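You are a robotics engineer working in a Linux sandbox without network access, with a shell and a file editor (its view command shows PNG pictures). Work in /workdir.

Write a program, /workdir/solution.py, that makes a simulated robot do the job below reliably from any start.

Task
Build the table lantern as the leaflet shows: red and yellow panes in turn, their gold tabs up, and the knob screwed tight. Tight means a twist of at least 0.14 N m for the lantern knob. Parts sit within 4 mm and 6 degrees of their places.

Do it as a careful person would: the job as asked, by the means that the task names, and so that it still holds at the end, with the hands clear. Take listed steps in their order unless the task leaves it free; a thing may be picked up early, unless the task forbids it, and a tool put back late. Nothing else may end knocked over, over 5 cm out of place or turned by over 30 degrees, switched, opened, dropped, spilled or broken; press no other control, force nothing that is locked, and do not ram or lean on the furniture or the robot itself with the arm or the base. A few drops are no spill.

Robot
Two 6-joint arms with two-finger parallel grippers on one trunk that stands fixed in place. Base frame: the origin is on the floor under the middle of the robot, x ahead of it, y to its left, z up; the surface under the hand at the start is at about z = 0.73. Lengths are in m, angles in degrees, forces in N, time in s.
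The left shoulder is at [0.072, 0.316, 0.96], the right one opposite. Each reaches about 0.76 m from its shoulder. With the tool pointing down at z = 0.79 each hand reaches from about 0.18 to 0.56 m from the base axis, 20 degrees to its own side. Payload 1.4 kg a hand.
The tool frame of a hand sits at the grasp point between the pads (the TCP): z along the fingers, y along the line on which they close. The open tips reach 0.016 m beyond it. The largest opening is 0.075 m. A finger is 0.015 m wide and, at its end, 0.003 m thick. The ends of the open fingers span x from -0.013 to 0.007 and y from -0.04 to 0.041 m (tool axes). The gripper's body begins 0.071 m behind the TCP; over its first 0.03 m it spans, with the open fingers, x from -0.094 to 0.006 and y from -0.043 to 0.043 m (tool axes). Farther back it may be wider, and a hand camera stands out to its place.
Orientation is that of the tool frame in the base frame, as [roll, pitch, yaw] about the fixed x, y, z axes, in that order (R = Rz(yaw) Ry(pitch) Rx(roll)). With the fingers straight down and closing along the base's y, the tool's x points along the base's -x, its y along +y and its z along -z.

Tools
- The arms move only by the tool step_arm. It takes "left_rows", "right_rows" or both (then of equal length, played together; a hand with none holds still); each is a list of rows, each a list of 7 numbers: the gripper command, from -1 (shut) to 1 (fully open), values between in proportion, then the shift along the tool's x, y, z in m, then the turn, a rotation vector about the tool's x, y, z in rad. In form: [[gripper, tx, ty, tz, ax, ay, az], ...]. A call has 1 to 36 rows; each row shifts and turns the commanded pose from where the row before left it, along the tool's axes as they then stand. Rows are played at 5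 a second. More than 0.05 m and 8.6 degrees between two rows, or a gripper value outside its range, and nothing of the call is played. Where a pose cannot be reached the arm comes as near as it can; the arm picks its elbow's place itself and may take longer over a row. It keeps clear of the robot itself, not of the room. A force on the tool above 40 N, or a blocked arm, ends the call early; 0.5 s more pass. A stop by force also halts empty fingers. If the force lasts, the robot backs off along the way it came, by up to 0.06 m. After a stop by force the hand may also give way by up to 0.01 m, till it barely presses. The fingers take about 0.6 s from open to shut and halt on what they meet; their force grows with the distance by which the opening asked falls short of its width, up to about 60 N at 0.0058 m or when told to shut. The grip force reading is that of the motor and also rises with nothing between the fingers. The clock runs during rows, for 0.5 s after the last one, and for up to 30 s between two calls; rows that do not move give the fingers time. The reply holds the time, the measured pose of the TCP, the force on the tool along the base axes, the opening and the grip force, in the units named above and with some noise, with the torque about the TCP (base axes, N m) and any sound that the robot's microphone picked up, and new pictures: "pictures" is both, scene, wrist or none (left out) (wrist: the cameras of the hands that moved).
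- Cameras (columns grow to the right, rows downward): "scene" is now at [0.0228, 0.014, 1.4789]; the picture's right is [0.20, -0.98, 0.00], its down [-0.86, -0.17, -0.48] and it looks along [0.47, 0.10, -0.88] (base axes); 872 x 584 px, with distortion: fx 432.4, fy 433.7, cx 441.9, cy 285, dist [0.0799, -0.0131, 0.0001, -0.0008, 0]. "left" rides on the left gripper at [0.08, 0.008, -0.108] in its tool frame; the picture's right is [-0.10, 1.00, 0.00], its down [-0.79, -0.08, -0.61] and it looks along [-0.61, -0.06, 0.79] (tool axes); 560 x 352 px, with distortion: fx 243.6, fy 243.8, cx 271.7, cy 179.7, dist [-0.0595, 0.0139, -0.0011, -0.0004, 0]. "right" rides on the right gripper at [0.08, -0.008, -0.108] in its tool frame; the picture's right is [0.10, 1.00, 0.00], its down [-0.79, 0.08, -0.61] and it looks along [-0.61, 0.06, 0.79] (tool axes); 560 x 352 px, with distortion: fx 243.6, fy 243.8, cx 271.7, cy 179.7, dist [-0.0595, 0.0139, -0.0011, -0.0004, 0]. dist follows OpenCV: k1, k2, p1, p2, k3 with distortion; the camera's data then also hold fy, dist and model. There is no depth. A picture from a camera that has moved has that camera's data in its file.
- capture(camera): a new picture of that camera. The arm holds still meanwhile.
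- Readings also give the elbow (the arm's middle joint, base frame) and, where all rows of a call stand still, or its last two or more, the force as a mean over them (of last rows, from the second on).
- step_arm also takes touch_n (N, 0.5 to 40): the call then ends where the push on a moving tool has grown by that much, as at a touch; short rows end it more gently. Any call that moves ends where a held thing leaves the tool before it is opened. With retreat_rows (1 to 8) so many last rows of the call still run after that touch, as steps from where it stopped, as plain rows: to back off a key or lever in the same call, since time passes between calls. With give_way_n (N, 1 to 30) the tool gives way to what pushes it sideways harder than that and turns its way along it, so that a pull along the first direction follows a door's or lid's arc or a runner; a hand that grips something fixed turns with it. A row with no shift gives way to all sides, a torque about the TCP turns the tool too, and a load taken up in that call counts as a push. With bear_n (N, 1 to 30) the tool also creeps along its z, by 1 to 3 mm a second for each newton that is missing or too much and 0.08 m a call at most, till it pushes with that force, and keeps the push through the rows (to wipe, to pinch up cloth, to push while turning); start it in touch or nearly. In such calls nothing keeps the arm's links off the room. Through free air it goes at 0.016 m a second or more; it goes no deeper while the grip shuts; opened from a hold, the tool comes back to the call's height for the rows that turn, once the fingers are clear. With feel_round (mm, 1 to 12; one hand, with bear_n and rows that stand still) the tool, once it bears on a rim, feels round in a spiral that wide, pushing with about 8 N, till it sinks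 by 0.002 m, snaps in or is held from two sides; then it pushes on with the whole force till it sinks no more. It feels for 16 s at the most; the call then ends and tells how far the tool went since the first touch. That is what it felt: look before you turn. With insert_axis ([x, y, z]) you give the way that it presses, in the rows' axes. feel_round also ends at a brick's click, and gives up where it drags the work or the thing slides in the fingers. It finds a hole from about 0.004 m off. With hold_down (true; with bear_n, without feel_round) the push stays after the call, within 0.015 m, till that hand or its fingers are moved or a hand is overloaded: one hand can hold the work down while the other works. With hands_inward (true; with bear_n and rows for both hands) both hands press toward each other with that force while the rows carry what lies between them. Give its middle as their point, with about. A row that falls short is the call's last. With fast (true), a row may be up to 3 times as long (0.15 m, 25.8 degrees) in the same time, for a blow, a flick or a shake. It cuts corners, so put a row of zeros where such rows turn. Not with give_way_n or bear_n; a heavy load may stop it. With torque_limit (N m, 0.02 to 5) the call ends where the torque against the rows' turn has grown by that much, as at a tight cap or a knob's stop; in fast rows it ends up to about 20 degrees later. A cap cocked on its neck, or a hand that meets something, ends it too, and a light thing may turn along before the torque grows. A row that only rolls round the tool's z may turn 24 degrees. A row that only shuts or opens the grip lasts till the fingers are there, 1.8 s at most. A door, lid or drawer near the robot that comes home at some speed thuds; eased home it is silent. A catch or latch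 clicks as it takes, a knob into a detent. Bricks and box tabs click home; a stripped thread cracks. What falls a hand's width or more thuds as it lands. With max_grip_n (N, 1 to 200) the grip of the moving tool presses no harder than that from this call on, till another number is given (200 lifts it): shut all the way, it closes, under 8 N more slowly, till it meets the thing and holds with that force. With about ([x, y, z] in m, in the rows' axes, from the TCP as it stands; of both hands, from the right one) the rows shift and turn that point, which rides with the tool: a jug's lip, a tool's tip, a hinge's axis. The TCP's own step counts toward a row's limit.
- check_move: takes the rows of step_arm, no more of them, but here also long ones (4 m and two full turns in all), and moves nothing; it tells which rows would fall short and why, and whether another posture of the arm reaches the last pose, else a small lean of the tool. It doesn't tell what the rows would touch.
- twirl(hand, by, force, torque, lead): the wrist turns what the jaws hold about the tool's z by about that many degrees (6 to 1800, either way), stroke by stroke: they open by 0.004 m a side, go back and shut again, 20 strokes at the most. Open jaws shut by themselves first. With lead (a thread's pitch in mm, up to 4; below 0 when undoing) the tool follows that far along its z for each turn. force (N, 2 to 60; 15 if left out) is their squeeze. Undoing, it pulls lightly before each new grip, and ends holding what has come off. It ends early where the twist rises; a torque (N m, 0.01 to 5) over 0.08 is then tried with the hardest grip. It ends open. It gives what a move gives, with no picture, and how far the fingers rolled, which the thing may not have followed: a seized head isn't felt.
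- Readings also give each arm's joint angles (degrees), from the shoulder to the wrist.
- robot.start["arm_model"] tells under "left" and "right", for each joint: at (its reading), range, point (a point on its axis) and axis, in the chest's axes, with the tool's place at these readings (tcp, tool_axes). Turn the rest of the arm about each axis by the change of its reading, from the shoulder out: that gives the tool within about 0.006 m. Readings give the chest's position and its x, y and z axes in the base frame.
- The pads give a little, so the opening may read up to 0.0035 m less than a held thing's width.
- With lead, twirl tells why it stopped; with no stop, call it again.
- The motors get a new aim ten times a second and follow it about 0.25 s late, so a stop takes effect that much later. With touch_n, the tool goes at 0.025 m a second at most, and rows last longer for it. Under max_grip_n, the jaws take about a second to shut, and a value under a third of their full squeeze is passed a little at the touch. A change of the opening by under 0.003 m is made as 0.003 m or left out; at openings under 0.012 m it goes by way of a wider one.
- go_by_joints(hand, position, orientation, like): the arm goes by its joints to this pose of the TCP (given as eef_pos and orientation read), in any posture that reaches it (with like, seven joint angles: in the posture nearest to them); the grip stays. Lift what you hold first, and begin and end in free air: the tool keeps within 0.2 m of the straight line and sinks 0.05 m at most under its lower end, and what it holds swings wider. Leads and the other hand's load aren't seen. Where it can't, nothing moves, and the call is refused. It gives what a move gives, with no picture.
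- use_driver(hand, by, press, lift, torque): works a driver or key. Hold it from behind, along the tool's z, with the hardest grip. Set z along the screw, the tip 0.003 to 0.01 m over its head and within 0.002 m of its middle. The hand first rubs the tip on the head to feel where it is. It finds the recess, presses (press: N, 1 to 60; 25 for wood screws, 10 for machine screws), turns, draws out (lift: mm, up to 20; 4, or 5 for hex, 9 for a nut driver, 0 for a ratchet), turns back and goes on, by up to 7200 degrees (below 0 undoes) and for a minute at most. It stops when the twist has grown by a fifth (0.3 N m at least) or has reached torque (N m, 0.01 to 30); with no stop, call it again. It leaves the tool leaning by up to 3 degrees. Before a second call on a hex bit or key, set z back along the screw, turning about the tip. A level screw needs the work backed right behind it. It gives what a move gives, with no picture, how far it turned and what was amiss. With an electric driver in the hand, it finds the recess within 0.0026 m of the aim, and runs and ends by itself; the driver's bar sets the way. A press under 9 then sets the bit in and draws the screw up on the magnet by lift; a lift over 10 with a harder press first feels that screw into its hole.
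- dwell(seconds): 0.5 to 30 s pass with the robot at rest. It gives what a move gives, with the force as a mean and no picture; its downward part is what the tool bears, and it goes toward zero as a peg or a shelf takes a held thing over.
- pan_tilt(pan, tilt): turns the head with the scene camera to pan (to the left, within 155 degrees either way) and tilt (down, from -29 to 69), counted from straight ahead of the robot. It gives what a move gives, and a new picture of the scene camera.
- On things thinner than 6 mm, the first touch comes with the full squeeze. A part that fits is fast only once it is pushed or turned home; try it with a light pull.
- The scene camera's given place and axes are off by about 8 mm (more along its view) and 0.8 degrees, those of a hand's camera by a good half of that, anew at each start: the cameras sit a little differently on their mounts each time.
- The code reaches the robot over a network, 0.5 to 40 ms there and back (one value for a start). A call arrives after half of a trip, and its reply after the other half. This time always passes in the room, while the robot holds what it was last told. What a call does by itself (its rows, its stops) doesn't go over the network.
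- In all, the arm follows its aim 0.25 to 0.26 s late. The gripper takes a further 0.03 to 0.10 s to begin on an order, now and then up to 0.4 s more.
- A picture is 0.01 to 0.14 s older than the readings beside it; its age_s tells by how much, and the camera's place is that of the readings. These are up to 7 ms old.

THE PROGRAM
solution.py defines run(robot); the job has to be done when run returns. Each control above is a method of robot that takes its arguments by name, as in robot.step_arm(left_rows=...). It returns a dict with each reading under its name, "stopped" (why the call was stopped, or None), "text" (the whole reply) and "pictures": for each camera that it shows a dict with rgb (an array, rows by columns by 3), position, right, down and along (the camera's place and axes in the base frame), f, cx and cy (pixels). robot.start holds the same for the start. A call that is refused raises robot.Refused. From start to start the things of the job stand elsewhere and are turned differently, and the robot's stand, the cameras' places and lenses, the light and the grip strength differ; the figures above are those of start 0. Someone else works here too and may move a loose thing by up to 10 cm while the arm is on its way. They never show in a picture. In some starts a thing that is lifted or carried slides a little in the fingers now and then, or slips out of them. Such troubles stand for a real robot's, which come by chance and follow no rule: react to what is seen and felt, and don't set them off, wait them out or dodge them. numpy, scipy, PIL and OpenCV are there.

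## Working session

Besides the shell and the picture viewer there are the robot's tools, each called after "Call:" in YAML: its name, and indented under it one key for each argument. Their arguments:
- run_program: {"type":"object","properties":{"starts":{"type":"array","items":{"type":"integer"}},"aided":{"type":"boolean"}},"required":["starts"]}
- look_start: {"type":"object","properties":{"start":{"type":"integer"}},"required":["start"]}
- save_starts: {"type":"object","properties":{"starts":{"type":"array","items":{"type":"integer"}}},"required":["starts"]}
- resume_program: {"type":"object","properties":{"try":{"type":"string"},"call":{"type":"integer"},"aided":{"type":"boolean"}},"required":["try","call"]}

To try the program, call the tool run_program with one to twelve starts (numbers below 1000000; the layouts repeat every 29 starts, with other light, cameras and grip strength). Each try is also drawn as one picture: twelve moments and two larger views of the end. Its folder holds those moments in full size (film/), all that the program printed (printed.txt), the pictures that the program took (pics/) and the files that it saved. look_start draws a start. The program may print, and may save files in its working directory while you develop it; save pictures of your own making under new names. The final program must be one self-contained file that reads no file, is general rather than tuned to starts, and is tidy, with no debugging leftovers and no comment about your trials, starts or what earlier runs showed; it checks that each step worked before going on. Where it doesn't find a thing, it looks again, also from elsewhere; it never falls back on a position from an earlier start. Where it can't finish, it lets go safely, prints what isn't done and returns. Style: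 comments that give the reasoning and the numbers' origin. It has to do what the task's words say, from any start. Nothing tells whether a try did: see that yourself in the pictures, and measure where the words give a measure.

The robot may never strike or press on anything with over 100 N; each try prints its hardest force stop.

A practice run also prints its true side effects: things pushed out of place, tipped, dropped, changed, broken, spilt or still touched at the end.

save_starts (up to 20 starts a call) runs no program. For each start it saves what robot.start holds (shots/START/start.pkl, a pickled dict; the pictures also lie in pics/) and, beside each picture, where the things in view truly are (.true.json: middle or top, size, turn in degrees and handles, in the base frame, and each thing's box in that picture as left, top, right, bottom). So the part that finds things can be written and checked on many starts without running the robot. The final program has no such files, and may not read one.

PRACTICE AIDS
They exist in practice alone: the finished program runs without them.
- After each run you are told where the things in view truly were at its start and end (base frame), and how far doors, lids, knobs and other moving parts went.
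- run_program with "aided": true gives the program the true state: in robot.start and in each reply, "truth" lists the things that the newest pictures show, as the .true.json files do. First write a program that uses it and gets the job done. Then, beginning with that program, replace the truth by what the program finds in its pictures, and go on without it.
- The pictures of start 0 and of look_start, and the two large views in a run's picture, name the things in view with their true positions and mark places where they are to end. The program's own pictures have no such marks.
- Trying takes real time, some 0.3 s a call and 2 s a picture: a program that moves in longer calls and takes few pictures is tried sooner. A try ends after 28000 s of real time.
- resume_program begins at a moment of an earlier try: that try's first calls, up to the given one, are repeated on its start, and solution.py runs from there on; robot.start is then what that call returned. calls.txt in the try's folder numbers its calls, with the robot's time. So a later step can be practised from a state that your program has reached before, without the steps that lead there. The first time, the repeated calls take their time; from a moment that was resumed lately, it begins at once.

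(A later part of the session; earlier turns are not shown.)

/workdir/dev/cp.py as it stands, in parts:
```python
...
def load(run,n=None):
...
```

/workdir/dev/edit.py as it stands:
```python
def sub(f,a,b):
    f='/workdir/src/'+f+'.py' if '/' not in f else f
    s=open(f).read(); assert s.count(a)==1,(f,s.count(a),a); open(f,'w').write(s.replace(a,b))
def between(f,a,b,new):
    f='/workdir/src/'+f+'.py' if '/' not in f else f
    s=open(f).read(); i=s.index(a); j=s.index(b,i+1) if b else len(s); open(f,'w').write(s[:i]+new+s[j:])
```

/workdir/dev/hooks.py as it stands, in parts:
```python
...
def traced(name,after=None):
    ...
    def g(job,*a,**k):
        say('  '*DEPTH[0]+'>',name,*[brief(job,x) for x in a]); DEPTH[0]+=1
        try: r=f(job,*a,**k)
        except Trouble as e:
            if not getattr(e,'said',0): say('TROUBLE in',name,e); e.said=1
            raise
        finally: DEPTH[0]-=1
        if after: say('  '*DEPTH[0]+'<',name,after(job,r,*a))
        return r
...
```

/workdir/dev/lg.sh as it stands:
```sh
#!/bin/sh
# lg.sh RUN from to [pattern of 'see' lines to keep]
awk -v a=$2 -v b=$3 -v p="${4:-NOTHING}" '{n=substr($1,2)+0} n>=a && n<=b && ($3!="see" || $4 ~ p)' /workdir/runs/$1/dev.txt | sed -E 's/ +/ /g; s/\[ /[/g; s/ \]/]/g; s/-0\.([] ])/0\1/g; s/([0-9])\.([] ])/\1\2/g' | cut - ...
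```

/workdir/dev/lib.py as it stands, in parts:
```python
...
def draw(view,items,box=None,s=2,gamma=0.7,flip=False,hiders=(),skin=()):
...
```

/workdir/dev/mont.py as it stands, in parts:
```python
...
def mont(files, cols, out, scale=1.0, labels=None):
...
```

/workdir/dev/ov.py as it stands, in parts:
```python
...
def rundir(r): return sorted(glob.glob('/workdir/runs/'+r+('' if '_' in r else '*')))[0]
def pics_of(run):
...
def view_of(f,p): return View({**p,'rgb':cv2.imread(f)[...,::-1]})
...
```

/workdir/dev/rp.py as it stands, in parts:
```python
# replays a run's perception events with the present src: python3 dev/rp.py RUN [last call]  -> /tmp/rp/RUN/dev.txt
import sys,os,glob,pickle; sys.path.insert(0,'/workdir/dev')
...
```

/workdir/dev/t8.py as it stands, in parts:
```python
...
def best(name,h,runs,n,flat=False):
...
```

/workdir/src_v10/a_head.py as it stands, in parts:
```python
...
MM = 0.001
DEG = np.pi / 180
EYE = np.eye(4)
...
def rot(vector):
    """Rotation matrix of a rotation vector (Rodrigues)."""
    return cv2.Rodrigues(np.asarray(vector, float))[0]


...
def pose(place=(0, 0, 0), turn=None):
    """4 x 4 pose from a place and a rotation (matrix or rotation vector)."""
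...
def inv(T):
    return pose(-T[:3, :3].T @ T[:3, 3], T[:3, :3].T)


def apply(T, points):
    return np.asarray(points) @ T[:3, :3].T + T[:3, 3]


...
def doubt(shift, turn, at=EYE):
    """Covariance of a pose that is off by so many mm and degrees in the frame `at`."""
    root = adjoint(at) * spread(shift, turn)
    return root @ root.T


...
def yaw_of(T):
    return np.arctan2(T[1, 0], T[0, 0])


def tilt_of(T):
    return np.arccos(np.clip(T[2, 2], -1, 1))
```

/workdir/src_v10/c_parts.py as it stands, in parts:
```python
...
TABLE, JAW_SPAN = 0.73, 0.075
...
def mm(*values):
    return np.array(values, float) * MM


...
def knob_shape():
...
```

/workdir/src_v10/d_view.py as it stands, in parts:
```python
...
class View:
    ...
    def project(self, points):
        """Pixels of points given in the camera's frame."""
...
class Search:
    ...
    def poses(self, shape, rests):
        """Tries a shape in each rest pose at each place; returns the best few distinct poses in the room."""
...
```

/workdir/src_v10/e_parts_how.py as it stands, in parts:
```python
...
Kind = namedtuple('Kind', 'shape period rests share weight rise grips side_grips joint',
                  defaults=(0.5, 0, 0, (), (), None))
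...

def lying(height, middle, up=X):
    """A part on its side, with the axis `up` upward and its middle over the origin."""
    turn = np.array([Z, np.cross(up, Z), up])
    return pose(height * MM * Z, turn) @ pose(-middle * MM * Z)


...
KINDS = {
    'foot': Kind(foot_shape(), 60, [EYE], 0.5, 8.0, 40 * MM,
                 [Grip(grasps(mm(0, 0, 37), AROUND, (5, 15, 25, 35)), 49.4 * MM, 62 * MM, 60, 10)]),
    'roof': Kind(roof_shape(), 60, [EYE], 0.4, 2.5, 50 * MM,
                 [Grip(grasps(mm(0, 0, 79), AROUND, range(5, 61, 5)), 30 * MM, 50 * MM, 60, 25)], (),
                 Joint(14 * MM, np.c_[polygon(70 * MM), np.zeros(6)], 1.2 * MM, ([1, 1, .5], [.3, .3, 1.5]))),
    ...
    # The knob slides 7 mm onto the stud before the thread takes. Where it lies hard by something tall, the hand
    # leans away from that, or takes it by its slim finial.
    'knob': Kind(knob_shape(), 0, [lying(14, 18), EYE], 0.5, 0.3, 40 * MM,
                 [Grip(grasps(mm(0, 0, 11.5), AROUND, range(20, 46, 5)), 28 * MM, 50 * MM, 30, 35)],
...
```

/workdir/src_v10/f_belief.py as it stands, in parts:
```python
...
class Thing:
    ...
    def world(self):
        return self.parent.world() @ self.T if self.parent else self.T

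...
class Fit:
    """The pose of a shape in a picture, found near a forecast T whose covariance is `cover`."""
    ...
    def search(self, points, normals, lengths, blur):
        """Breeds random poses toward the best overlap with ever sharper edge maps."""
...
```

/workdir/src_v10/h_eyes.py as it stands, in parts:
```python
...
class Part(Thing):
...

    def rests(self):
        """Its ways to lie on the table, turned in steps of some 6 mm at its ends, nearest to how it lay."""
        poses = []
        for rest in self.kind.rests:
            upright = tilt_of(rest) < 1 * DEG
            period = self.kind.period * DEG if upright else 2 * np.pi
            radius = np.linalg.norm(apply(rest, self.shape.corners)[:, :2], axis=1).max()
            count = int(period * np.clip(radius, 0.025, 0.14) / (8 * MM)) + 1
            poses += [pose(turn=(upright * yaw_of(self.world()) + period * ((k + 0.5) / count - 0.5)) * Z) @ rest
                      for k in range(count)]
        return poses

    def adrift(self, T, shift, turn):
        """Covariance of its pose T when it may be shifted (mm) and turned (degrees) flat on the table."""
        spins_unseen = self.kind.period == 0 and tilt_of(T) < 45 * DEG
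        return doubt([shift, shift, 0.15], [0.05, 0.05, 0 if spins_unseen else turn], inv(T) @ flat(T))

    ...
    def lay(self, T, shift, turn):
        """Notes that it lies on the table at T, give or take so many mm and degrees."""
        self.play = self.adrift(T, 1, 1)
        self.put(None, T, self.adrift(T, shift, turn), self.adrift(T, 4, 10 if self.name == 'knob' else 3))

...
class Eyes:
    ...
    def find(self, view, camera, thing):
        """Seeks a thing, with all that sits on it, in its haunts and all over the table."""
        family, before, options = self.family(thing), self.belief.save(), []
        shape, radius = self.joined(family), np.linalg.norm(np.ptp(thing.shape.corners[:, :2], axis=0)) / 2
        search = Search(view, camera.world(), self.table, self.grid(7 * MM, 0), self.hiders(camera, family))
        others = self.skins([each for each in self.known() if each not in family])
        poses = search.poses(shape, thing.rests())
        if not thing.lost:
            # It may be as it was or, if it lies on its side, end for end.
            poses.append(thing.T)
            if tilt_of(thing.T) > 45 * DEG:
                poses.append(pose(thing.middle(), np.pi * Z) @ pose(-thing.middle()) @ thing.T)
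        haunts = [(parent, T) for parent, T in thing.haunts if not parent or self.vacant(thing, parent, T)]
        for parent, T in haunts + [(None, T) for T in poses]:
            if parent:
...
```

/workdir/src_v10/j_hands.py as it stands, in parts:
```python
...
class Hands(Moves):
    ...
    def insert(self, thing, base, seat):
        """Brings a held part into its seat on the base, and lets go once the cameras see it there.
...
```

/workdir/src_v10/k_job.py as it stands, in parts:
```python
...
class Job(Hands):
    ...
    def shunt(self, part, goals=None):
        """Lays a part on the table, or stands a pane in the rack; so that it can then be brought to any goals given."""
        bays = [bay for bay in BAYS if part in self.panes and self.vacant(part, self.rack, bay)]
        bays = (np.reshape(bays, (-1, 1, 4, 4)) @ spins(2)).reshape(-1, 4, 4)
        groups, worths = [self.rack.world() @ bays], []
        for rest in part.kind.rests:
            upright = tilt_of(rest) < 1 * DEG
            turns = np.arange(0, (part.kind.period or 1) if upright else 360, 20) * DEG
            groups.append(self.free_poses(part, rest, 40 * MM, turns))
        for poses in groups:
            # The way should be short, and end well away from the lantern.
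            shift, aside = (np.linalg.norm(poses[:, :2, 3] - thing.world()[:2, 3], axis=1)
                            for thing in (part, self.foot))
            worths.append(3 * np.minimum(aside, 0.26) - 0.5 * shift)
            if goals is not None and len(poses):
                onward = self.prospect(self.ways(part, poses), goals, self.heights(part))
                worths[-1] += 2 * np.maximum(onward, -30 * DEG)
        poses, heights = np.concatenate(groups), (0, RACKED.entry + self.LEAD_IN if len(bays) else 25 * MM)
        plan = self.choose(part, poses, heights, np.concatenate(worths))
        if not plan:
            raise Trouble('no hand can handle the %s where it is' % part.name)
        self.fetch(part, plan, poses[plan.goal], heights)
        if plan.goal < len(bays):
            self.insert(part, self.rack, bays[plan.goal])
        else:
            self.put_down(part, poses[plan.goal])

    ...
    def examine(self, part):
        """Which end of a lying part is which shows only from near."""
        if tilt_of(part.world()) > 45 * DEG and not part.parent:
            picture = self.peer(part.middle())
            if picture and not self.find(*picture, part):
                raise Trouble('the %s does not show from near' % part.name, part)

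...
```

View /workdir/view/ov.png

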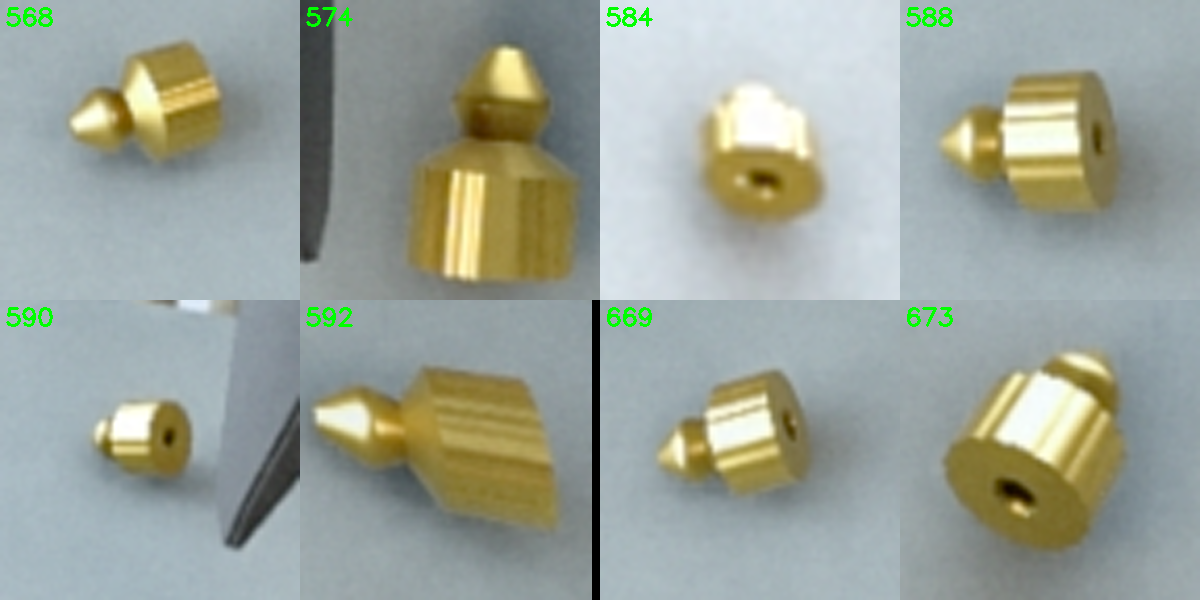

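```bash
cd /workdir/runs; grep -H "TROUBLE" 0{24,25,26,27,28,29,30,32,33,34,36,40,42}_*/dev.txt | sed -E 's#/dev.txt##; s/TROUBLE in //' | cut -c1-130 | awk -F: '{print}' | grep -v "042_start152.*nowhere" | head -90
```

```text
027_start0:[290 493s] add_one the panes do not show as three red and three yellow
027_start0:[297 514s] add_one the panes do not show as three red and three yellow
027_start0:[301 520s] add_one the panes do not show as three red and three yellow
027_start2:[98 202s] insert the candle does not go into its seat
027_start2:[353 609s] insert the post does not go into its seat
027_start2:[453 782s] add_one the pane does not show from near
027_start27:[640 1087s] insert the crown is not where it was
027_start27:[664 1144s] insert the crown is not where it was
027_start27:[694 1200s] add_one the roof does not sit right
027_start8:[408 668s] insert the pane does not go into its seat
027_start8:[477 759s] insert the pane does not go into its seat
027_start8:[534 839s] insert the pane does not go into its seat
028_start5:[22 104s] take the candle does not show clearly
028_start5:[39 166s] take the candle does not show clearly
029_start1:[287 517s] add_one the panes do not show as three red and three yellow
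029_start1:[301 546s] add_one the panes do not show as three red and three yellow
029_start1:[313 566s] add_one the panes do not show as three red and three yellow
029_start1:[325 587s] add_one the panes do not show as three red and three yellow
029_start1:[337 607s] add_one the panes do not show as three red and three yellow
029_start3:[289 532s] add_one the panes do not show as three red and three yellow
029_start3:[302 559s] add_one the panes do not show as three red and three yellow
029_start3:[314 580s] add_one the panes do not show as three red and three yellow
029_start3:[327 603s] add_one the panes do not show as three red and three yellow
029_start3:[340 625s] add_one the panes do not show as three red and three yellow
029_start4:[292 496s] add_one the panes do not show as three red and three yellow
029_start4:[304 520s] add_one the panes do not show as three red and three yellow
029_start4:[315 537s] add_one the panes do not show as three red and three yellow
029_start4:[326 554s] add_one the panes do not show as three red and three yellow
029_start4:[337 572s] add_one the panes do not show as three red and three yellow
029_start5:[291 532s] add_one the panes do not show as three red and three yellow
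029_start5:[306 562s] add_one the panes do not show as three red and three yellow
029_start5:[320 585s] add_one the panes do not show as three red and three yellow
029_start5:[334 609s] add_one the panes do not show as three red and three yellow
029_start5:[349 634s] add_one the panes do not show as three red and three yellow
030_start3:[292 530s] add_one the panes do not show as three red and three yellow
030_start3:[306 561s] add_one the panes do not show as three red and three yellow
030_start3:[319 584s] add_one the panes do not show as three red and three yellow
030_start3:[473 871s] take the pane is not where it was
030_start3:[572 1072s] take the roof is not where it was
030_start7:[287 512s] take the left arm fell short
030_start7:[295 535s] take the left arm fell short
030_start7:[303 558s] take the left arm fell short
030_start7:[311 581s] take the left arm fell short
030_start7:[319 604s] take the left arm fell short
032_start35:[19 81s] shunt no hand can handle the knob where it is
032_start35:[27 110s] shunt no hand can handle the knob where it is
032_start35:[35 139s] shunt no hand can handle the knob where it is
032_start35:[43 168s] shunt no hand can handle the knob where it is
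032_start35:[51 197s] shunt no hand can handle the knob where it is
032_start38:[492 777s] shunt no hand can handle the pane where it is
032_start38:[496 780s] shunt no hand can handle the pane where it is
032_start38:[500 784s] shunt no hand can handle the pane where it is
032_start38:[504 788s] shunt no hand can handle the pane where it is
032_start38:[508 792s] shunt no hand can handle the pane where it is
032_start46:[325 522s] add_one the pane does not sit right
032_start46:[614 984s] take the knob is not where it was
032_start46:[623 1001s] add_one the knob does not show from near
033_start64:[37 154s] put_down the knob is not where it was
033_start64:[128 332s] take the stand is not where it was
033_start64:[170 411s] take the stand is not where it was
033_start64:[185 455s] take the post is not where it was
033_start64:[248 615s] add_one the post does not show from near
033_start64:[286 733s] add_one the post is nowhere to be seen
033_start64:[325 856s] add_one the post is nowhere to be seen
033_start64:[364 978s] add_one the post is nowhere to be seen
033_start64:[403 1101s] add_one the post is nowhere to be seen
033_start71:[305 524s] take the crown slipped out of the fingers
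033_start72:[555 876s] take the roof is not where it was
033_start76:[506 828s] take the pane slipped out of the fingers
033_start77:[19 94s] take the foot is not where it was
033_start77:[580 983s] take the knob slipped out of the fingers
033_start83:[519 843s] take the roof is not where it was
034_start29:[537 854s] take the roof slipped out of the fingers
034_start37:[279 462s] add_one the crown slipped out of the fingers
034_start37:[515 867s] take the pane slipped out of the fingers
034_start37:[606 1026s] take the knob slipped out of the fingers
034_start39:[265 444s] take the crown slipped out of the fingers
034_start40:[342 587s] take the pane slipped out of the fingers
034_start93:[87 250s] take the right arm fell short
036_start50:[257 438s] add_one the left arm fell short
036_start50:[260 444s] park the right arm fell short
036_start50:[263 448s] park the right arm fell short
036_start50:[266 453s] park the right arm fell short
036_start50:[269 458s] park the right arm fell short
036_start50:[270 461s] watch the right arm fell short
036_start57:[266 455s] take the crown is not where it was
040_start43:[581 1052s] insert the pane does not go into its seat
040_start43:[647 1150s] insert the pane does not go into its seat
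040_start43:[721 1257s] insert the pane does not go into its seat
040_start43:[792 1359s] insert the pane does not go into its seat
```

```bash
cd /workdir/dev; export OMP_NUM_THREADS=1 OPENBLAS_NUM_THREADS=1; cat > kt.py <<'EOF'
import sys; sys.path.insert(0,'/workdir/dev')
from ov import *
run=rundir('042_start152'); P=pics_of(run); obs=pickle.load(open(run+'/obs.pkl','rb')); ims=[]
a=27*DEG; rest=pose((14*np.cos(a)-2*np.sin(a))*MM*Z,rot(a*Y)@lying(0,0)[:3,:3])@pose(-18*MM*Z)
print(apply(rest,knob_shape().corners)[:,2].min()/MM, rest[:3,2])
for n in (588,590,592,669,673):
    v=view_of(*P[n]); cam=[o['camT'] for o in obs if o['n']==n][-1]; best=None
    for yaw in range(-60,61,20):
        T=inv(cam)@pose([0.261,-0.427,TABLE],yaw*DEG*Z)@rest
        f=Fit(v,knob_shape(),T,doubt(4,[10,10,0]),[])
        if best is None or f.share>best.share: best=f
    Wd=cam@best.pose(); print(n,'share %.2f/%d'%(best.share,best.length),'tilt %.1f'%(tilt_of(Wd)/DEG),apply(Wd,mm(0,0,18)))
    c=v.project(apply(best.pose(),mm(0,0,18)[None]))[0]; r=36
    ims.append(draw(v,[(knob_shape(),best.pose())],box=(c[0]-r,c[1]-r,c[0]+r,c[1]+r),s=300/(2*r),flip=True))
mont(ims,5,'/workdir/view/ov.png')
EOF
python3 kt.py
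```

```text
-0.005956409209223468 [ 0.891  0.    -0.454]
588 share 0.94/189 tilt 116.7 [ 0.2596 -0.4327  0.7409]
590 share 0.90/103 tilt 115.7 [ 0.2606 -0.4303  0.7439]
592 share 0.78/167 tilt 117.1 [ 0.2571 -0.4328  0.7401]
669 share 0.93/168 tilt 116.8 [ 0.259  -0.4325  0.7425]
673 share 0.92/186 tilt 116.2 [ 0.2592 -0.4319  0.7414]
```

```bash
cd /workdir/dev; export OMP_NUM_THREADS=1 OPENBLAS_NUM_THREADS=1; python3 - <<'EOF'
from edit import *
sub('e_parts_how','''def lying(height, middle, up=X):
    """A part on its side, with the axis `up` upward and its middle over the origin."""
    turn = np.array([Z, np.cross(up, Z), up])
''','''def lying(height, middle, up=X, dip=0):
    """A part on its side, with the axis `up` upward, its middle over the origin and its top dipped by so many degrees."""
    turn = rot(dip * DEG * Y) @ np.array([Z, np.cross(up, Z), up])
''')
sub('e_parts_how','''with the axis `up` upward, its middle over the origin and its top dipped by so many degrees."""''','''with the axis `up` upward, its middle over the origin and its top dipped (degrees)."""''')
sub('e_parts_how','''    # leans away from that, or takes it by its slim finial.
    'knob': Kind(knob_shape(), 0, [lying(14, 18), EYE], 0.5,''','''    # leans away from that, or takes it by its slim finial. After a fall it may lie tipped onto the finial.
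    'knob': Kind(knob_shape(), 0, [lying(14, 18), EYE, lying(11.6, 18, dip=27)], 0.5,''')
between('h_eyes','''    def rests(self):''','''    def adrift(''','''    def headings(self, rest):
        """A way to lie on the table, turned in steps of some 8 mm at its ends, nearest to how it lay."""
        upright = tilt_of(rest) < 1 * DEG
        period = self.kind.period * DEG if upright else 2 * np.pi
        radius = np.linalg.norm(apply(rest, self.shape.corners)[:, :2], axis=1).max()
        count = int(period * np.clip(radius, 0.025, 0.14) / (8 * MM)) + 1
        return [pose(turn=(upright * yaw_of(self.world()) + period * ((k + 0.5) / count - 0.5)) * Z) @ rest
                for k in range(count)]

''')
sub('h_eyes','''        poses = search.poses(shape, thing.rests())''','''        poses = [T for rest in thing.kind.rests for T in search.poses(shape, thing.headings(rest))]''')
sub('k_job','''        for rest in part.kind.rests:
''','''        for rest in part.kind.rests[:2]:        # a third is too shaky to be set down in
''')
sub('k_job','''        """Which end of a lying part is which shows only from near."""
        if tilt_of(part.world()) > 45 * DEG and not part.parent:''','''        """Which end of a lying part is which, and how the small knob lies, shows only from near."""
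        if (tilt_of(part.world()) > 45 * DEG or part is self.knob) and not part.parent:''')
EOF
grep -n "\.rests()" *.py ../src/*.py | head; cd ../runs; grep -H "TROUBLE\|STOPPED\|SOUND" 040_*/dev.txt 042_*/dev.txt | grep -v "start43\|start152" | grep -v "SOUND.*\(click\|\[\]\)" | sed -E 's#/dev.txt##; s/TROUBLE in //' | cut -c1-170 | head -40; cd ../dev; for r in ../runs/042_*; do python3 st.py $(basename $r) | cut -c1-420; done
```

```text
fd.py:10:for T in search.poses(shape,thing.rests()):
040_start47:[23 125s] take the foot is not where it was
040_start96:[596 1055s]    STOPPED step_arm stopped in row 10 (right hand): the held thing left the tool; the commanded pose is now the measured one
040_start96:[596 1055s] add_one the knob slipped out of the fingers
040_start96:[618 1107s]    STOPPED step_arm stopped in row 10 (right hand): the held thing left the tool; the commanded pose is now the measured one
040_start96:[618 1107s] add_one the knob slipped out of the fingers
042_start147:[504 871s] take the left arm fell short
042_start151:[285 640s] take the left arm fell short
042_start151:[560 1186s] take the roof is not where it was
042_start145 caR@33+3 poL@70+3 poL@105+1 poL@138+2 poL@173+6 poL@211+ poL@244+1 crR@281+ paL5@313+3 paL5@352+ paL60@389+ paL60@425+2 paL60@464+ paL60@501+4 roR@548+2 knR@587+5 [screw@611] t6.3/0.07 t6.3/0.08 t6.1/0.05 t5.8/0.08 t5.5/0.11 t5.1/0.07 t4.7/0.08 t4.5/0.12 t4.1/0.07 t3.8/0.07 t3.4/0.06 t3.0/0.09 t2.7/0.04 t2.4/0.05 t2.1/0.06 t1.8/0.06 t1.4/0.07 t1.1/0.33 END real 3074 s, cpu 330 s sim 1370
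042_start146 caR@29+2 poL@69+1 poL@102+1 poL@135+ poL@167+ poL@200+ poL@231+1 crR@266+ paL5@300+1 paL60@336+2 paL5@374+2 paL60@413+1 paL60@449++++9 paL60@514+ roR@553+ knR@591+ [screw@609] t6.4/0.08 t6.2/0.08 t6.0/0.06 t5.7/0.04 t5.4/0.10 t5.1/0.05 t4.7/0.07 t4.3/0.04 t4.0/0.03 t3.7/0.09 t3.3/0.07 t2.9/0.06 t2.6/0.07 t2.3/0.06 t1.9/0.09 t1.5/0.07 t1.3/0.09 t0.8/0.38 END real 3250 s, cpu 333 s sim 1430
042_start147 [put_down foot@27] caR@53+1 poL@88+2 poL@123+ poL@156+2 poL@191+ poL@222+1 poL@256+2 crR@295+1 paL5@327+1 paL5@364+ paL60@401+ paL60@435+3 paL60@473+5 <504 take the left arm fell short> paL60@520+1 roR@563+ knR@599+1 [screw@618] t6.3/0.07 t6.2/0.12 t6.1/0.10 t5.9/0.05 t5.5/0.05 t5.1/0.11 t4.9/0.12 t4.5/0.08 t4.1/0.10 t3.7/0.09 t3.3/0.05 t3.0/0.03 t2.7/0.12 t2.4/0.06 t2.1/0.09 t1.8/0.06 t1.5/0.05 t1.0/0.7
042_start148 caR@29+2 poL@63+1 poL@96+ poL@129+ poL@161+ poL@193+ poL@225+ crR@260+2 paL60@295+3 paL5@336+2 paL60@375+ paL5@411+1 paL5@450+2 paL60@489+1 roR@531+1 knR@570+4 [screw@592] t6.3/0.15 t6.0/0.09 t5.7/0.12 t5.3/0.08 t4.9/0.11 t4.6/0.05 t4.2/0.09 t3.9/0.04 t3.5/0.09 t3.1/0.10 t2.8/0.10 t2.5/0.10 t2.0/0.03 t1.7/0.06 t1.4/0.09 t1.1/0.04 t0.7/0.06 t0.3/0.50 END real 3255 s, cpu 347 s sim 1490
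042_start149 [put_down foot@28] caR@52+ poL@85+2 poL@118+ poL@149+2 poL@182+1 poL@216+1 poL@249+ crR@284+ paL60@316+1 paL5@352+3 paL5@392+ paL5@426+2 paL5@463+2 paL60@500+2 roR@543+ knR@578+3 [screw@600] t6.2/0.08 t6.1/0.09 t5.9/0.09 t5.5/0.10 t5.1/0.09 t4.7/0.06 t4.3/0.06 t4.0/0.06 t3.7/0.12 t3.3/0.10 t2.9/0.07 t2.5/0.08 t2.1/0.07 t1.8/0.09 t1.5/0.11 t1.1/0.09 t0.8/0.07 t0.4/0.50 END real 3136 s, cpu 320 s sim 1400
042_start150 caR@31+1 poL@66+2 poL@100+1 poL@132+ poL@164+2 poL@199+ poL@232+2 crR@269+1 paL60@303+2 paL60@339+2 paL5@377+2 paL5@412+2 paL5@449+1 paL60@484+1 roR@526+1 knR@563+6 [screw@587] t6.2/0.08 t5.9/0.12 t5.7/0.08 t5.5/0.05 t5.2/0.05 t4.9/0.09 t4.7/0.06 t4.3/0.12 t4.0/0.06 t3.6/0.03 t3.2/0.06 t2.8/0.05 t2.5/0.08 t2.1/0.13 t1.7/0.05 t1.4/0.10 t1.1/0.06 t0.7/0.50 END real 2954 s, cpu 317 s sim 1348
042_start151 [shunt knob .@20] [put_down knob@34] caR@57+4 poL@95+ poL@126+1 poL@159+ poL@192+1 poL@225+ poL@258+1 <285 take the left arm fell short> crL@304+ paL60@335+ paL60@371+ paL5@407+1 paL5@449+ paL60@485+2 paL60@523+3 <560 take the roof is not where it was> roR@576+1 knL@615+5 [screw@638] t6.1/0.00 t6.0/0.11 t5.8/0.06 t5.4/0.04 t5.1/0.09 t4.7/0.07 t4.4/0.02 t4.1/0.07 t3.8/0.11 t3.3/0.11 t3.1/0.06 t2.7/0.10 t2
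042_start152 caR@29+2 poL@64+3 poL@100+1 poL@133+2 poL@168+3 poL@202+1 poL@237+1 crR@273+ paL5@306+5 paL5@345+1 paL5@381+3 paL60@421+2 paL60@458+1 paL60@494+3 roR@540+3 <578 take the knob slipped out of the fingers> <617 add_one the knob is nowhere to be seen> <655 add_one the knob is nowhere to be seen> <673 take the knob is not where it was> <688 add_one the knob does not show from near> END real 2552 s, cpu 393 s 
042_start153 [put_down foot@28] caL@52+2 poL@86+1 poL@118+1 poL@151+ poL@183+1 poL@216+2 poL@251+ crR@286+1 paL5@320+ paL5@356+3 paL60@395+2 paL60@431+1 paL60@467+2 paL60@506+2 roR@552+ knR@588+5 [screw@612] t6.4/-0.01 t6.4/0.10 t6.0/0.06 t5.5/0.09 t5.1/0.10 t4.8/0.15 t4.6/0.12 t4.3/-0.02 t3.9/0.00 t3.6/0.06 t3.3/0.05 t2.9/0.11 t2.5/0.00 t2.2/0.10 t1.9/0.10 t1.6/0.12 t1.0/0.07 t0.5/0.45 END real 3155 s, cpu 318 s sim
042_start154 [put_down foot@27] caL@52+1 poL@84+2 poL@118+1 poL@150+2 poL@185+1 poL@217+1 poL@250+ crR@285+ paL5@318+4 paL60@358+1 paL60@394+1 paL60@430+ paL60@465+1 paL60@502+1 roR@543+ knR@581+7 [screw@607] t6.3/0.04 t6.2/-0.05 t6.0/0.06 t5.7/0.05 t5.3/0.04 t4.9/0.06 t4.6/0.07 t4.2/0.06 t3.8/0.07 t3.5/0.05 t3.1/0.03 t2.8/0.09 t2.5/0.08 t2.1/0.05 t1.8/0.09 t1.5/0.07 t1.1/0.08 t0.7/0.33 END real 3148 s, cpu 329 s sim
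042_start155 caL@30+ poL@62+1 poL@95+3 poL@130+ poL@161+1 poL@193+1 poL@227+1 crR@263+ paL5@295+ paL5@331+1 paL60@368+1 paL60@405+3 paL60@442+ paL60@480+++++12 roR@571+3 knR@609+3 [screw@631] t6.5/0.11 t6.4/0.08 t6.2/0.07 t5.8/0.06 t5.4/0.08 t5.1/0.09 t4.8/0.10 t4.4/0.10 t4.1/0.08 t3.6/0.09 t3.1/0.08 t2.7/0.09 t2.5/0.08 t2.2/0.10 t1.9/0.08 t1.6/0.11 t1.1/0.08 t0.7/0.52 END real 3239 s, cpu 294 s sim 1373
042_start156 caR@31+ poL@64+ poL@97+ poL@129+ poL@160+1 poL@194+1 poL@227+1 crR@262+ paL60@295+1 paL60@331+2 paL5@372+ paL5@408+ paL60@443+1 paL60@479+1 roR@521+ knR@556+2 [screw@577] t6.2/0.06 t6.0/0.06 t5.8/0.12 t5.5/0.06 t5.2/0.07 t5.0/0.07 t4.5/0.06 t4.1/0.13 t3.8/0.05 t3.5/0.03 t3.0/0.09 t2.7/0.08 t2.6/0.11 t2.2/0.07 t2.0/0.09 t1.7/0.10 t1.4/0.10 t1.0/0.35 END real 3043 s, cpu 317 s sim 1349
```

```bash
cd /workdir/dev; export OMP_NUM_THREADS=1 OPENBLAS_NUM_THREADS=1; python3 - <<'EOF'
import pickle
for r,n in (('042_start147',504),('042_start151',285)):
    log=pickle.load(open('/workdir/runs/%s/log.pkl'%r,'rb'))
    for name,kw,rep in log[1:]:
        if rep['_n']==n: print(r,name,{k:len(v) if isinstance(v,list) else v for k,v in kw.items()}); print(rep['text'][:900]); print()
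EOF
W=150 ./lg.sh 042_start147 497 506; W=150 ./lg.sh 042_start151 278 287
```

```text
042_start147 step_arm {'left_rows': 36}
time_s: 871.2
left_eef_pos: [0.3557, 0.0259, 0.9812]
left_orientation: [176.5, 56.1, -160.2]
left_contact_force: [-2.0, 5.4, -2.5]
left_wrist_torque: [-0.02, -0.06, 0.02]
left_finger_gap: 0.0723
left_grasp_force: 0.0
left_joint angles: [59.1, 20.3, 0.0, 89.1, 60.6, 145.6, 75.5]
left_elbow: [0.1168, 0.2041, 1.2079]
left hand out of reach, approached as far as the arm can: row 3 (row 3: the arm would meet the other arm; short by 0.017 m and 1.0 degrees)
right_eef_pos: [0.3555, -0.121, 1.0491]
right_orientation: [177.2, 52.9, -93.4]
right_contact_force: [3.1, -1.2, 1.8]
right_wrist_torque: [-0.01, 0.0, 0.05]
right_finger_gap: 0.0749
right_grasp_force: 0.0
right_joint angles: [13.8, 3.0, 0.0, 93.5, 66.1, 39.2, -65.9]
right_elbow: [0.0932, -0.292, 1.2241]
left joints allow a turn about the tool's z of: [0.0, -40.0]
chest position: [-0.0, -0.0, 0.96]
chest axes: [[1.0, 0.0, 0.0], [0.0, 1.0, 0.

042_start151 step_arm {'left_rows': 29}
time_s: 640.1
left_eef_pos: [0.3012, -0.079, 0.9048]
left_orientation: [-178.7, 24.4, 135.2]
left_contact_force: [-2.8, 5.4, -0.8]
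left_wrist_torque: [0.07, 0.02, 0.03]
left_finger_gap: 0.045
left_grasp_force: 0.0
left_joint angles: [57.9, 27.9, 0.0, 87.6, 40.4, 94.1, 11.9]
left_elbow: [0.136, 0.1781, 1.1932]
left hand out of reach, approached as far as the arm can: row 22 (row 22: the arm would meet the other arm; short by 0.007 m and 2.0 degrees)
right_eef_pos: [0.3503, -0.1679, 1.089]
right_orientation: [-173.3, 53.0, -84.0]
right_contact_force: [-0.2, 0.2, -2.4]
right_wrist_torque: [-0.05, -0.04, -0.03]
right_finger_gap: 0.075
right_grasp_force: 0.0
right_joint angles: [5.1, 1.9, 0.0, 85.2, 83.0, 37.3, -82.6]
right_elbow: [0.0891, -0.2969, 1.2241]
left joints allow a turn about the tool's z of: [0.0, -110.0]
chest position: [-0.0, 0.0001, 0.9599]
chest axes: [[1.0, 0.0, 0.0], [0.0, 1

[498 860s] line to [357.4 28.5 941.7] miss [0 -0.5 -0.6 0.3 0.2 -0.1] F [0 0 -3] w 0.0 gap 72.3
[501 860s] < insert None rel [-0.8 0 -0.2 0 -0.3 0]
[501 860s] CHECKPOINT 501 cpu 253
[501 860s] > add_one [pane0 pane1 pane2 pane3 pane4 pane5]
[502 860s] > watch right [375.3 104.2 922.3] 0.4363 2.446 . []
[503 868s] < watch True q [14 3 94 66 -51 -66] d 0.38
[503 868s] > take pane0 plan(left w60)
[504 871s] TROUBLE in take the left arm fell short
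[504 871s] > take_stock None
[504 871s] > withdraw
[505 872s] > park left
[278 622s] line to [285.8 178.9 945.3] miss [0.1 -0.5 -0.1 0 0.1 0] F [1 0 -3] w 0.0 gap 31.9
[281 622s] < insert None rel [0 0 0 0.1 -0.1 0]
[281 622s] CHECKPOINT 281 cpu 259
[281 622s] > add_one [crown]
[282 622s] > watch right [358.4 133.7 922.4] 0.4363 -2.682 . []
[283 633s] < watch True q [5 2 85 83 -53 -82] d 0.47
[283 633s] > take crown plan(left w22)
[285 640s] TROUBLE in take the left arm fell short
[285 640s] > take_stock None
[285 640s] > withdraw
[286 641s] > park left
```

```bash
cd /workdir/dev; W=175 ./lg.sh 042_start155 470 545 "pane|crown" | grep -v "> sink"; echo; W=175 ./lg.sh 042_start146 440 497 "pane" | grep -v "> sink"
```

```text
[470 818s] see pane5 True l#470 0.86/484 d [-0.4 1.4 -0.4 -0.2 0 0.2] 
[471 820s] line to [627.6 485.3 919.9] miss [-1.8 0.1 -1.8 0.1 0 0.1] F [-1 -2 2] w 0.0 gap 72.4
[472 820s] see pane5 True l#472 0.83/543 d [0 0.3 -0.2 0 0.2 0.1] 
[473 821s] line to [628.1 485.5 894.7] miss [-2.6 -0.4 -4.6 -0.2 0.5 0.2] F [1 0 2] w 0.0 gap 72.4
[476 824s] settle [2.7 0.4 4.7] -> [0.1 -0.4 -0.1] max 0.5 in 3
[478 827s] shut 20 gap 59.2
[479 830s] line to [627.9 485.8 934.6] miss [-1.3 -0.2 -0.7 -0.1 0.1 0] F [1 0 -3] w 0.3 gap 59.2
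[480 838s] > insert pane5 crown [-63.7 36.8 -129] yaw -120.0 tilt 0.0
[483 838s] see crown True r#481 0.75/1052 l#482 0.90/415 s#483 0.59/174 r#481 0.75/1050 l#482 0.90/416 s#483 0.65/179 d [0 0 0 0 0 0] 
[483 838s] see pane5 True r#481 0.74/652 l#482 0.80/597 s#483 1.00/57 r#481 0.75/642 l#482 0.83/597 s#483 1.00/57 d [0.2 -1.7 -1 -0.5 -0.1 1] 
[484 841s] line to [375.4 143.3 1055.2] miss [1.2 0.5 0.5 -0.2 0.1 0.3] F [4 1 2] w 0.3 gap 59.2
[487 841s] see crown True r#485 0.75/995 l#486 0.87/499 s#487 0.59/177 r#485 0.77/1003 l#486 0.86/476 s#487 0.64/178 d [0 0 0 0 0 0] 
[487 841s] see pane5 True r#485 0.73/665 l#486 0.78/602 s#487 0.64/47 r#485 0.73/662 l#486 0.79/602 s#487 0.64/46 d [-0.1 -0.2 -0.1 -0.1 0 0.1] 
[489 845s] settle [-1.1 -0.6 -0.9] -> [0.7 0.4 0.8] max 0.9 in 2
[491 848s] line to [376.8 143.1 1039.6] miss [0.7 0.5 -0.1 -0.2 0 0.2] F [7 0 4] w 0.3 gap 59.2
[492 850s] line to [376.8 143.1 1016.9] miss [0.3 -0.1 0.6 -0.1 0.2 0.1] F [4 0 2] w 0.3 gap 59.2
[493 853s] line to [376.8 143.1 977.5] miss [0.5 -0.1 -1.2 0.1 0.1 0] F [0 2 2] w 0.3 gap 59.2
[494 855s] line to [376.8 143.1 936.3] miss [0.6 -0.4 -0.9 0 0.2 0] F [0 1 2] w 0.3 gap 59.2
[495 857s] line to [376.8 143.1 925.8] miss [-0.3 -0.2 -0.4 0 0.1 0.1] F [0 0 1] w 0.3 gap 59.2
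[496 859s] line to [376.8 143.1 919.4] miss [-0.2 -0.4 -2.6 0.1 0.2 -0.2] F [-1 0 0] w 0.3 gap 59.2
[497 860s] line to [376.8 143.1 914.3] miss [0.5 -0.3 1.3 -0.1 -0.2 0.1] F [1 0 3] w 0.3 gap 59.2
[497 860s] < sink True rel [-0.6 1 5.8 0.2 0.1 0.1]
[500 860s] see crown True r#498 0.77/949 l#499 0.72/921 s#500 0.40/115 r#498 0.79/946 l#499 0.74/921 s#500 0.43/119 d [0 0 0 0 0 0] 
[500 860s] see pane5 True r#498 0.75/39 l#499 0.49/510 r#498 0.56/49 l#499 0.61/560 d [7.4 -15.8 1.1 -6.5 -3.1 0.4] 
[500 860s] < sink True rel [-0.3 18.1 6.2 7.3 0.2 0.3]
[503 860s] see crown True r#501 0.78/949 l#502 0.71/921 s#503 0.40/115 r#501 0.80/947 l#502 0.74/921 s#503 0.41/119 d [0 0 0 0 0 0] 
[503 860s] see pane5 True r#501 0.38/64 l#502 0.62/567 r#501 0.39/58 l#502 0.63/562 d [0 0.3 0.1 0 0 0.3] 
[505 872s] line to [376.6 141.6 1055.9] miss [0.4 -0.6 -0.5 -0.6 0 -0.1] F [-4 1 -3] w 0.3 gap 59.2
[508 872s] see crown True r#506 0.81/1006 l#507 0.80/723 s#508 0.49/183 r#506 0.82/1003 l#507 0.81/709 s#508 0.50/186 d [0 0 0 0 0 0] 
[508 872s] see pane5 True r#506 0.78/659 l#507 0.76/597 s#508 0.83/53 r#506 0.78/659 l#507 0.76/595 s#508 0.71/53 d [-7.2 15.9 0.5 6.5 2.9 -0.3] 
[514 880s] settle [6.4 -13.9 -0.6] -> [0.2 0 0] max 0.9 in 6
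[516 884s] line to [377.2 142.8 1041] miss [0.1 0.1 0 -0.1 0.1 0] F [6 -1 4] w 0.3 gap 59.2
[517 886s] line to [377.2 142.8 1021.1] miss [0.6 -0.4 1.1 -0.1 0 0.1] F [3 0 2] w 0.3 gap 59.2
[518 888s] line to [377.2 142.8 982.2] miss [-0.4 0.1 -0.5 0 -0.1 -0.1] F [0 0 2] w 0.3 gap 59.2
[519 891s] line to [377.2 142.8 941.7] miss [-0.2 0.2 0.1 -0.1 0.3 0] F [-1 -1 2] w 0.3 gap 59.2
[520 893s] line to [377.2 142.8 926] miss [-0.5 -0.1 -0.6 0 0.2 0] F [1 0 2] w 0.3 gap 59.2
[521 895s] line to [377.2 142.8 919.3] miss [-0.8 0.2 -1.3 0 0.2 -0.1] F [1 0 2] w 0.3 gap 59.2
[522 896s] line to [377.2 142.8 914.5] miss [0.1 -0.1 1.1 -0.1 0.1 0] F [-1 1 4] w 0.3 gap 59.2
[522 896s] < sink True rel [0.4 0.2 5.6 0 -0.1 0]
[525 896s] see crown True r#523 0.78/973 l#524 0.72/929 s#525 0.37/120 r#523 0.81/974 l#524 0.73/924 s#525 0.38/121 d [0 0 0 0 0 0] 
[525 896s] see pane5 True r#523 0.80/34 l#524 0.52/510 r#523 0.57/45 l#524 0.62/540 d [7 -15.3 1.3 -6.4 -2.9 0.3] 
[525 896s] < sink True rel [0.5 16.9 6.5 7.1 -0.2 0.2]
[528 896s] see crown True r#526 0.77/972 l#527 0.73/926 s#528 0.36/121 r#526 0.82/971 l#527 0.74/925 s#528 0.41/121 d [0 0 0 0 0 0] 
[528 896s] see pane5 True r#526 0.24/37 l#527 0.67/562 r#526 0.58/44 l#527 0.66/562 d [0.1 -0.2 0.1 -0.1 0 0.3] 
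[530 908s] line to [376.8 141.5 1055.8] miss [-0.1 0.2 0.8 -0.2 0 -0.1] F [-3 2 -2] w 0.3 gap 59.2
[533 908s] see crown True r#531 0.81/1022 l#532 0.82/714 s#533 0.55/190 r#531 0.80/1016 l#532 0.82/716 s#533 0.53/189 d [0 0 0 0 0 0] 
[533 908s] see pane5 True r#531 0.77/660 l#532 0.78/602 s#533 0.81/55 r#531 0.79/660 l#532 0.78/602 s#533 0.78/55 d [-5.9 13.1 0.3 5.4 2.5 -0.3] 
[537 914s] settle [4.8 -11.9 -1.6] -> [-0.2 -0.2 -0.2] max 0.8 in 4
[539 917s] line to [377.4 142.8 1040.5] miss [0.2 0.5 0.4 -0.2 0.1 0.1] F [3 -1 1] w 0.3 gap 59.2
[540 920s] line to [377.4 142.8 1020.8] miss [0.5 -0.3 0.9 -0.1 -0.1 0] F [4 0 3] w 0.3 gap 59.2
[541 922s] line to [377.4 142.8 981.7] miss [0.7 0.2 -0.9 0 0.1 0.2] F [1 0 1] w 0.3 gap 59.2
[542 924s] line to [377.4 142.8 940.8] miss [-0.2 0.1 0.3 0 0 0] F [0 -1 1] w 0.3 gap 59.2
[543 927s] line to [377.4 142.8 926.1] miss [-0.1 -0.5 -1.1 0 0.1 -0.1] F [-1 1 3] w 0.3 gap 59.2
[544 928s] line to [377.4 142.8 919] miss [-0.2 -0.5 -0.7 0 0.1 0] F [1 2 1] w 0.3 gap 59.2
[545 930s] line to [377.4 142.8 914.6] miss [0.5 -0.4 1.4 -0.1 0 -0.1] F [0 0 3] w 0.3 gap 59.2
[545 930s] < sink True rel [-0.2 0.8 5.9 0.1 0 -0.1]

[440 810s] < watch True q [87 9 87 60 48 61] d 0.38
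[440 810s] > take pane4 plan(left w60)
[442 816s] see pane4 True l#442 0.81/457 d [0 0.3 -0.2 0 -0.1 0.2] 
[443 818s] line to [588.1 382.5 920.6] miss [0.3 0 -0.3 0 0 0.1] F [1 0 1] w 0.0 gap 72.5
[444 818s] see pane4 True l#444 0.80/513 d [0.1 0.1 -0.1 0.1 0.1 0.1] 
[445 820s] line to [588.7 382.8 895.5] miss [-0.9 0.1 -0.5 -0.1 0.3 -0.1] F [0 0 2] w 0.0 gap 72.5
[445 820s] settle [1 0 0.5] -> [1 0 0.5] max 1.0 in 0
[447 823s] shut 20 gap 59.5
[448 826s] line to [587.2 382.9 935.3] miss [-0.6 -0.3 1.2 0 -0.1 0] F [2 1 -3] w 0.3 gap 59.5
[449 832s] > insert pane4 crown [-63.7 36.8 -129] yaw -120.0 tilt 0.0
[452 832s] see pane4 True r#450 0.91/302 l#451 0.83/592 s#452 0.74/127 r#450 0.91/300 l#451 0.80/587 s#452 0.72/130 d [-0.2 -1.2 0.8 -0.3 0.1 0.2] 
[453 837s] line to [415.1 118.5 1052.4] miss [1.1 -0.8 -0.4 -0.3 -0.3 -0.1] F [3 -1 2] w 0.3 gap 59.5
[456 837s] see pane4 True r#454 0.90/303 l#455 0.76/590 s#456 0.73/112 r#454 0.90/299 l#455 0.79/582 s#456 0.74/114 d [0 0.3 0.2 0 0 0.1] 
[458 841s] settle [-2.5 2.1 -1] -> [-0.7 0.4 0.5] max 0.7 in 2
[460 845s] line to [416.4 118.2 1030.4] miss [1 0.2 -0.8 0 -0.3 -0.1] F [-1 1 -2] w 0.3 gap 59.5
[461 847s] line to [416.4 118.2 993] miss [0.6 0.3 1.9 0.1 0 0] F [4 -1 2] w 0.3 gap 59.5
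[462 850s] line to [416.4 118.2 954.9] miss [0.9 0.4 -0.5 0.1 0.1 -0.1] F [0 0 1] w 0.3 gap 59.5
[463 852s] line to [416.4 118.2 922.9] miss [-0.3 0.4 -0.9 0 -0.1 -0.1] F [0 0 2] w 0.3 gap 59.5
[464 854s] line to [416.4 118.2 916.1] miss [0.1 -0.2 0.7 0 -0.1 -0.2] F [0 1 2] w 0.3 gap 59.5
[465 855s] line to [416.4 118.2 911.4] miss [0.3 -0.8 1.1 0 -0.2 -0.2] F [0 1 3] w 0.3 gap 59.5
[465 855s] < sink True rel [-0.7 1 5.6 0.1 0.2 -0.2]
[468 855s] see pane4 True r#466 0.32/37 l#467 0.40/497 r#466 0.94/37 l#467 0.60/562 s#468 0.61/12 d [1.7 -16.6 0.4 -5.5 -0.6 0.3] 
[468 855s] < sink True rel [-1.2 17.9 5.8 5.7 0.3 0.1]
[471 855s] see pane4 True r#469 0.35/124 l#470 0.66/547 s#471 0.62/18 r#469 0.79/135 l#470 0.57/505 s#471 0.35/21 d [0.2 0 -0.3 0.4 0 0.1] 
[473 868s] line to [415 121.7 1053.8] miss [1.8 -0.2 0.1 -0.1 -0.3 -0.3] F [1 -1 0] w 0.3 gap 59.5
[476 868s] see pane4 True r#474 0.97/300 l#475 0.62/587 s#476 0.80/82 r#474 0.96/298 l#475 0.61/587 s#476 0.80/81 d [-1.2 15.9 1.1 4.9 0.3 0.1] 
[483 878s] settle [-1.7 -15.1 -2] -> [-0.4 -0.2 -0.8] max 0.8 in 7
[485 882s] line to [416.5 118.6 1031.6] miss [1.1 0.6 0.2 0.3 -0.3 0.1] F [8 -1 4] w 0.3 gap 59.5
[486 884s] line to [416.5 118.6 998.7] miss [0.8 0 0.1 0.1 -0.5 0] F [4 -1 2] w 0.3 gap 59.5
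[487 887s] line to [416.5 118.6 958.7] miss [0.3 0 -1.5 0 -0.2 0] F [-1 0 1] w 0.3 gap 59.5
[488 889s] line to [416.5 118.6 923.2] miss [0.2 0.1 0.5 0.1 -0.2 0] F [1 2 2] w 0.3 gap 59.5
[489 891s] line to [416.5 118.6 917.7] miss [0.2 -0.4 0.9 0 -0.2 0] F [1 1 1] w 0.3 gap 59.5
[490 892s] line to [416.5 118.6 912.6] miss [0.3 -0.2 0.9 0 -0.2 0] F [0 0 2] w 0.3 gap 59.5
[490 892s] < sink True rel [-0.9 0.2 6.3 0 0.2 0]
[493 892s] see pane4 True r#491 0.25/41 l#492 0.49/497 r#491 0.79/41 l#492 0.58/525 d [1.4 -16.1 1.3 -6.4 -0.6 0.2] 
[494 896s] line to [416.7 117.9 912.2] miss [0.2 -3.7 3.1 -1.1 -0.2 -0.2] F [-4 2 0] w 0.3 gap 59.5
[494 896s] < sink True rel [0 6.7 7.8 1.1 0.1 -0.2]
[497 896s] see pane4 True r#495 0.77/79 l#496 0.62/545 r#495 0.70/73 l#496 0.59/517 d [-0.1 0.3 -0.2 0.2 0 -0.1] 
[497 896s] > let_go left
```

```bash
cd /workdir/dev; export OMP_NUM_THREADS=1 OPENBLAS_NUM_THREADS=1; cat > tl.py <<'EOF'
import sys; sys.path.insert(0,'/workdir/dev')
from ov import *
ims=[]
for r,n,nm in [a.split(':') for a in sys.argv[1:]]:
    run=rundir(r); P=pics_of(run); obs=[o for o in pickle.load(open(run+'/obs.pkl','rb')) if o['n']==int(n) and o['names']==[nm]]
    v=view_of(*P[int(n)]); sh=KINDS[nm.rstrip('0123456789')].shape
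    px=v.project(apply(obs[0]['T'],sh.corners)); c=(px.min(0)+px.max(0))/2; r=max(np.ptp(px,axis=0))/2+22; box=(c[0]-r,c[1]-r,c[0]+r,c[1]+r)
    for items in ([],[(sh,obs[0]['T'])],[(sh,obs[-1]['T'])]): ims.append(draw(v,items,box=box,s=420/(2*r),flip=True,gamma=0.55))
mont(ims,3,'/workdir/view/ov.png')
EOF
python3 tl.py 042_start155:499:pane5 042_start146:467:pane4
```

```text
(no output)
```

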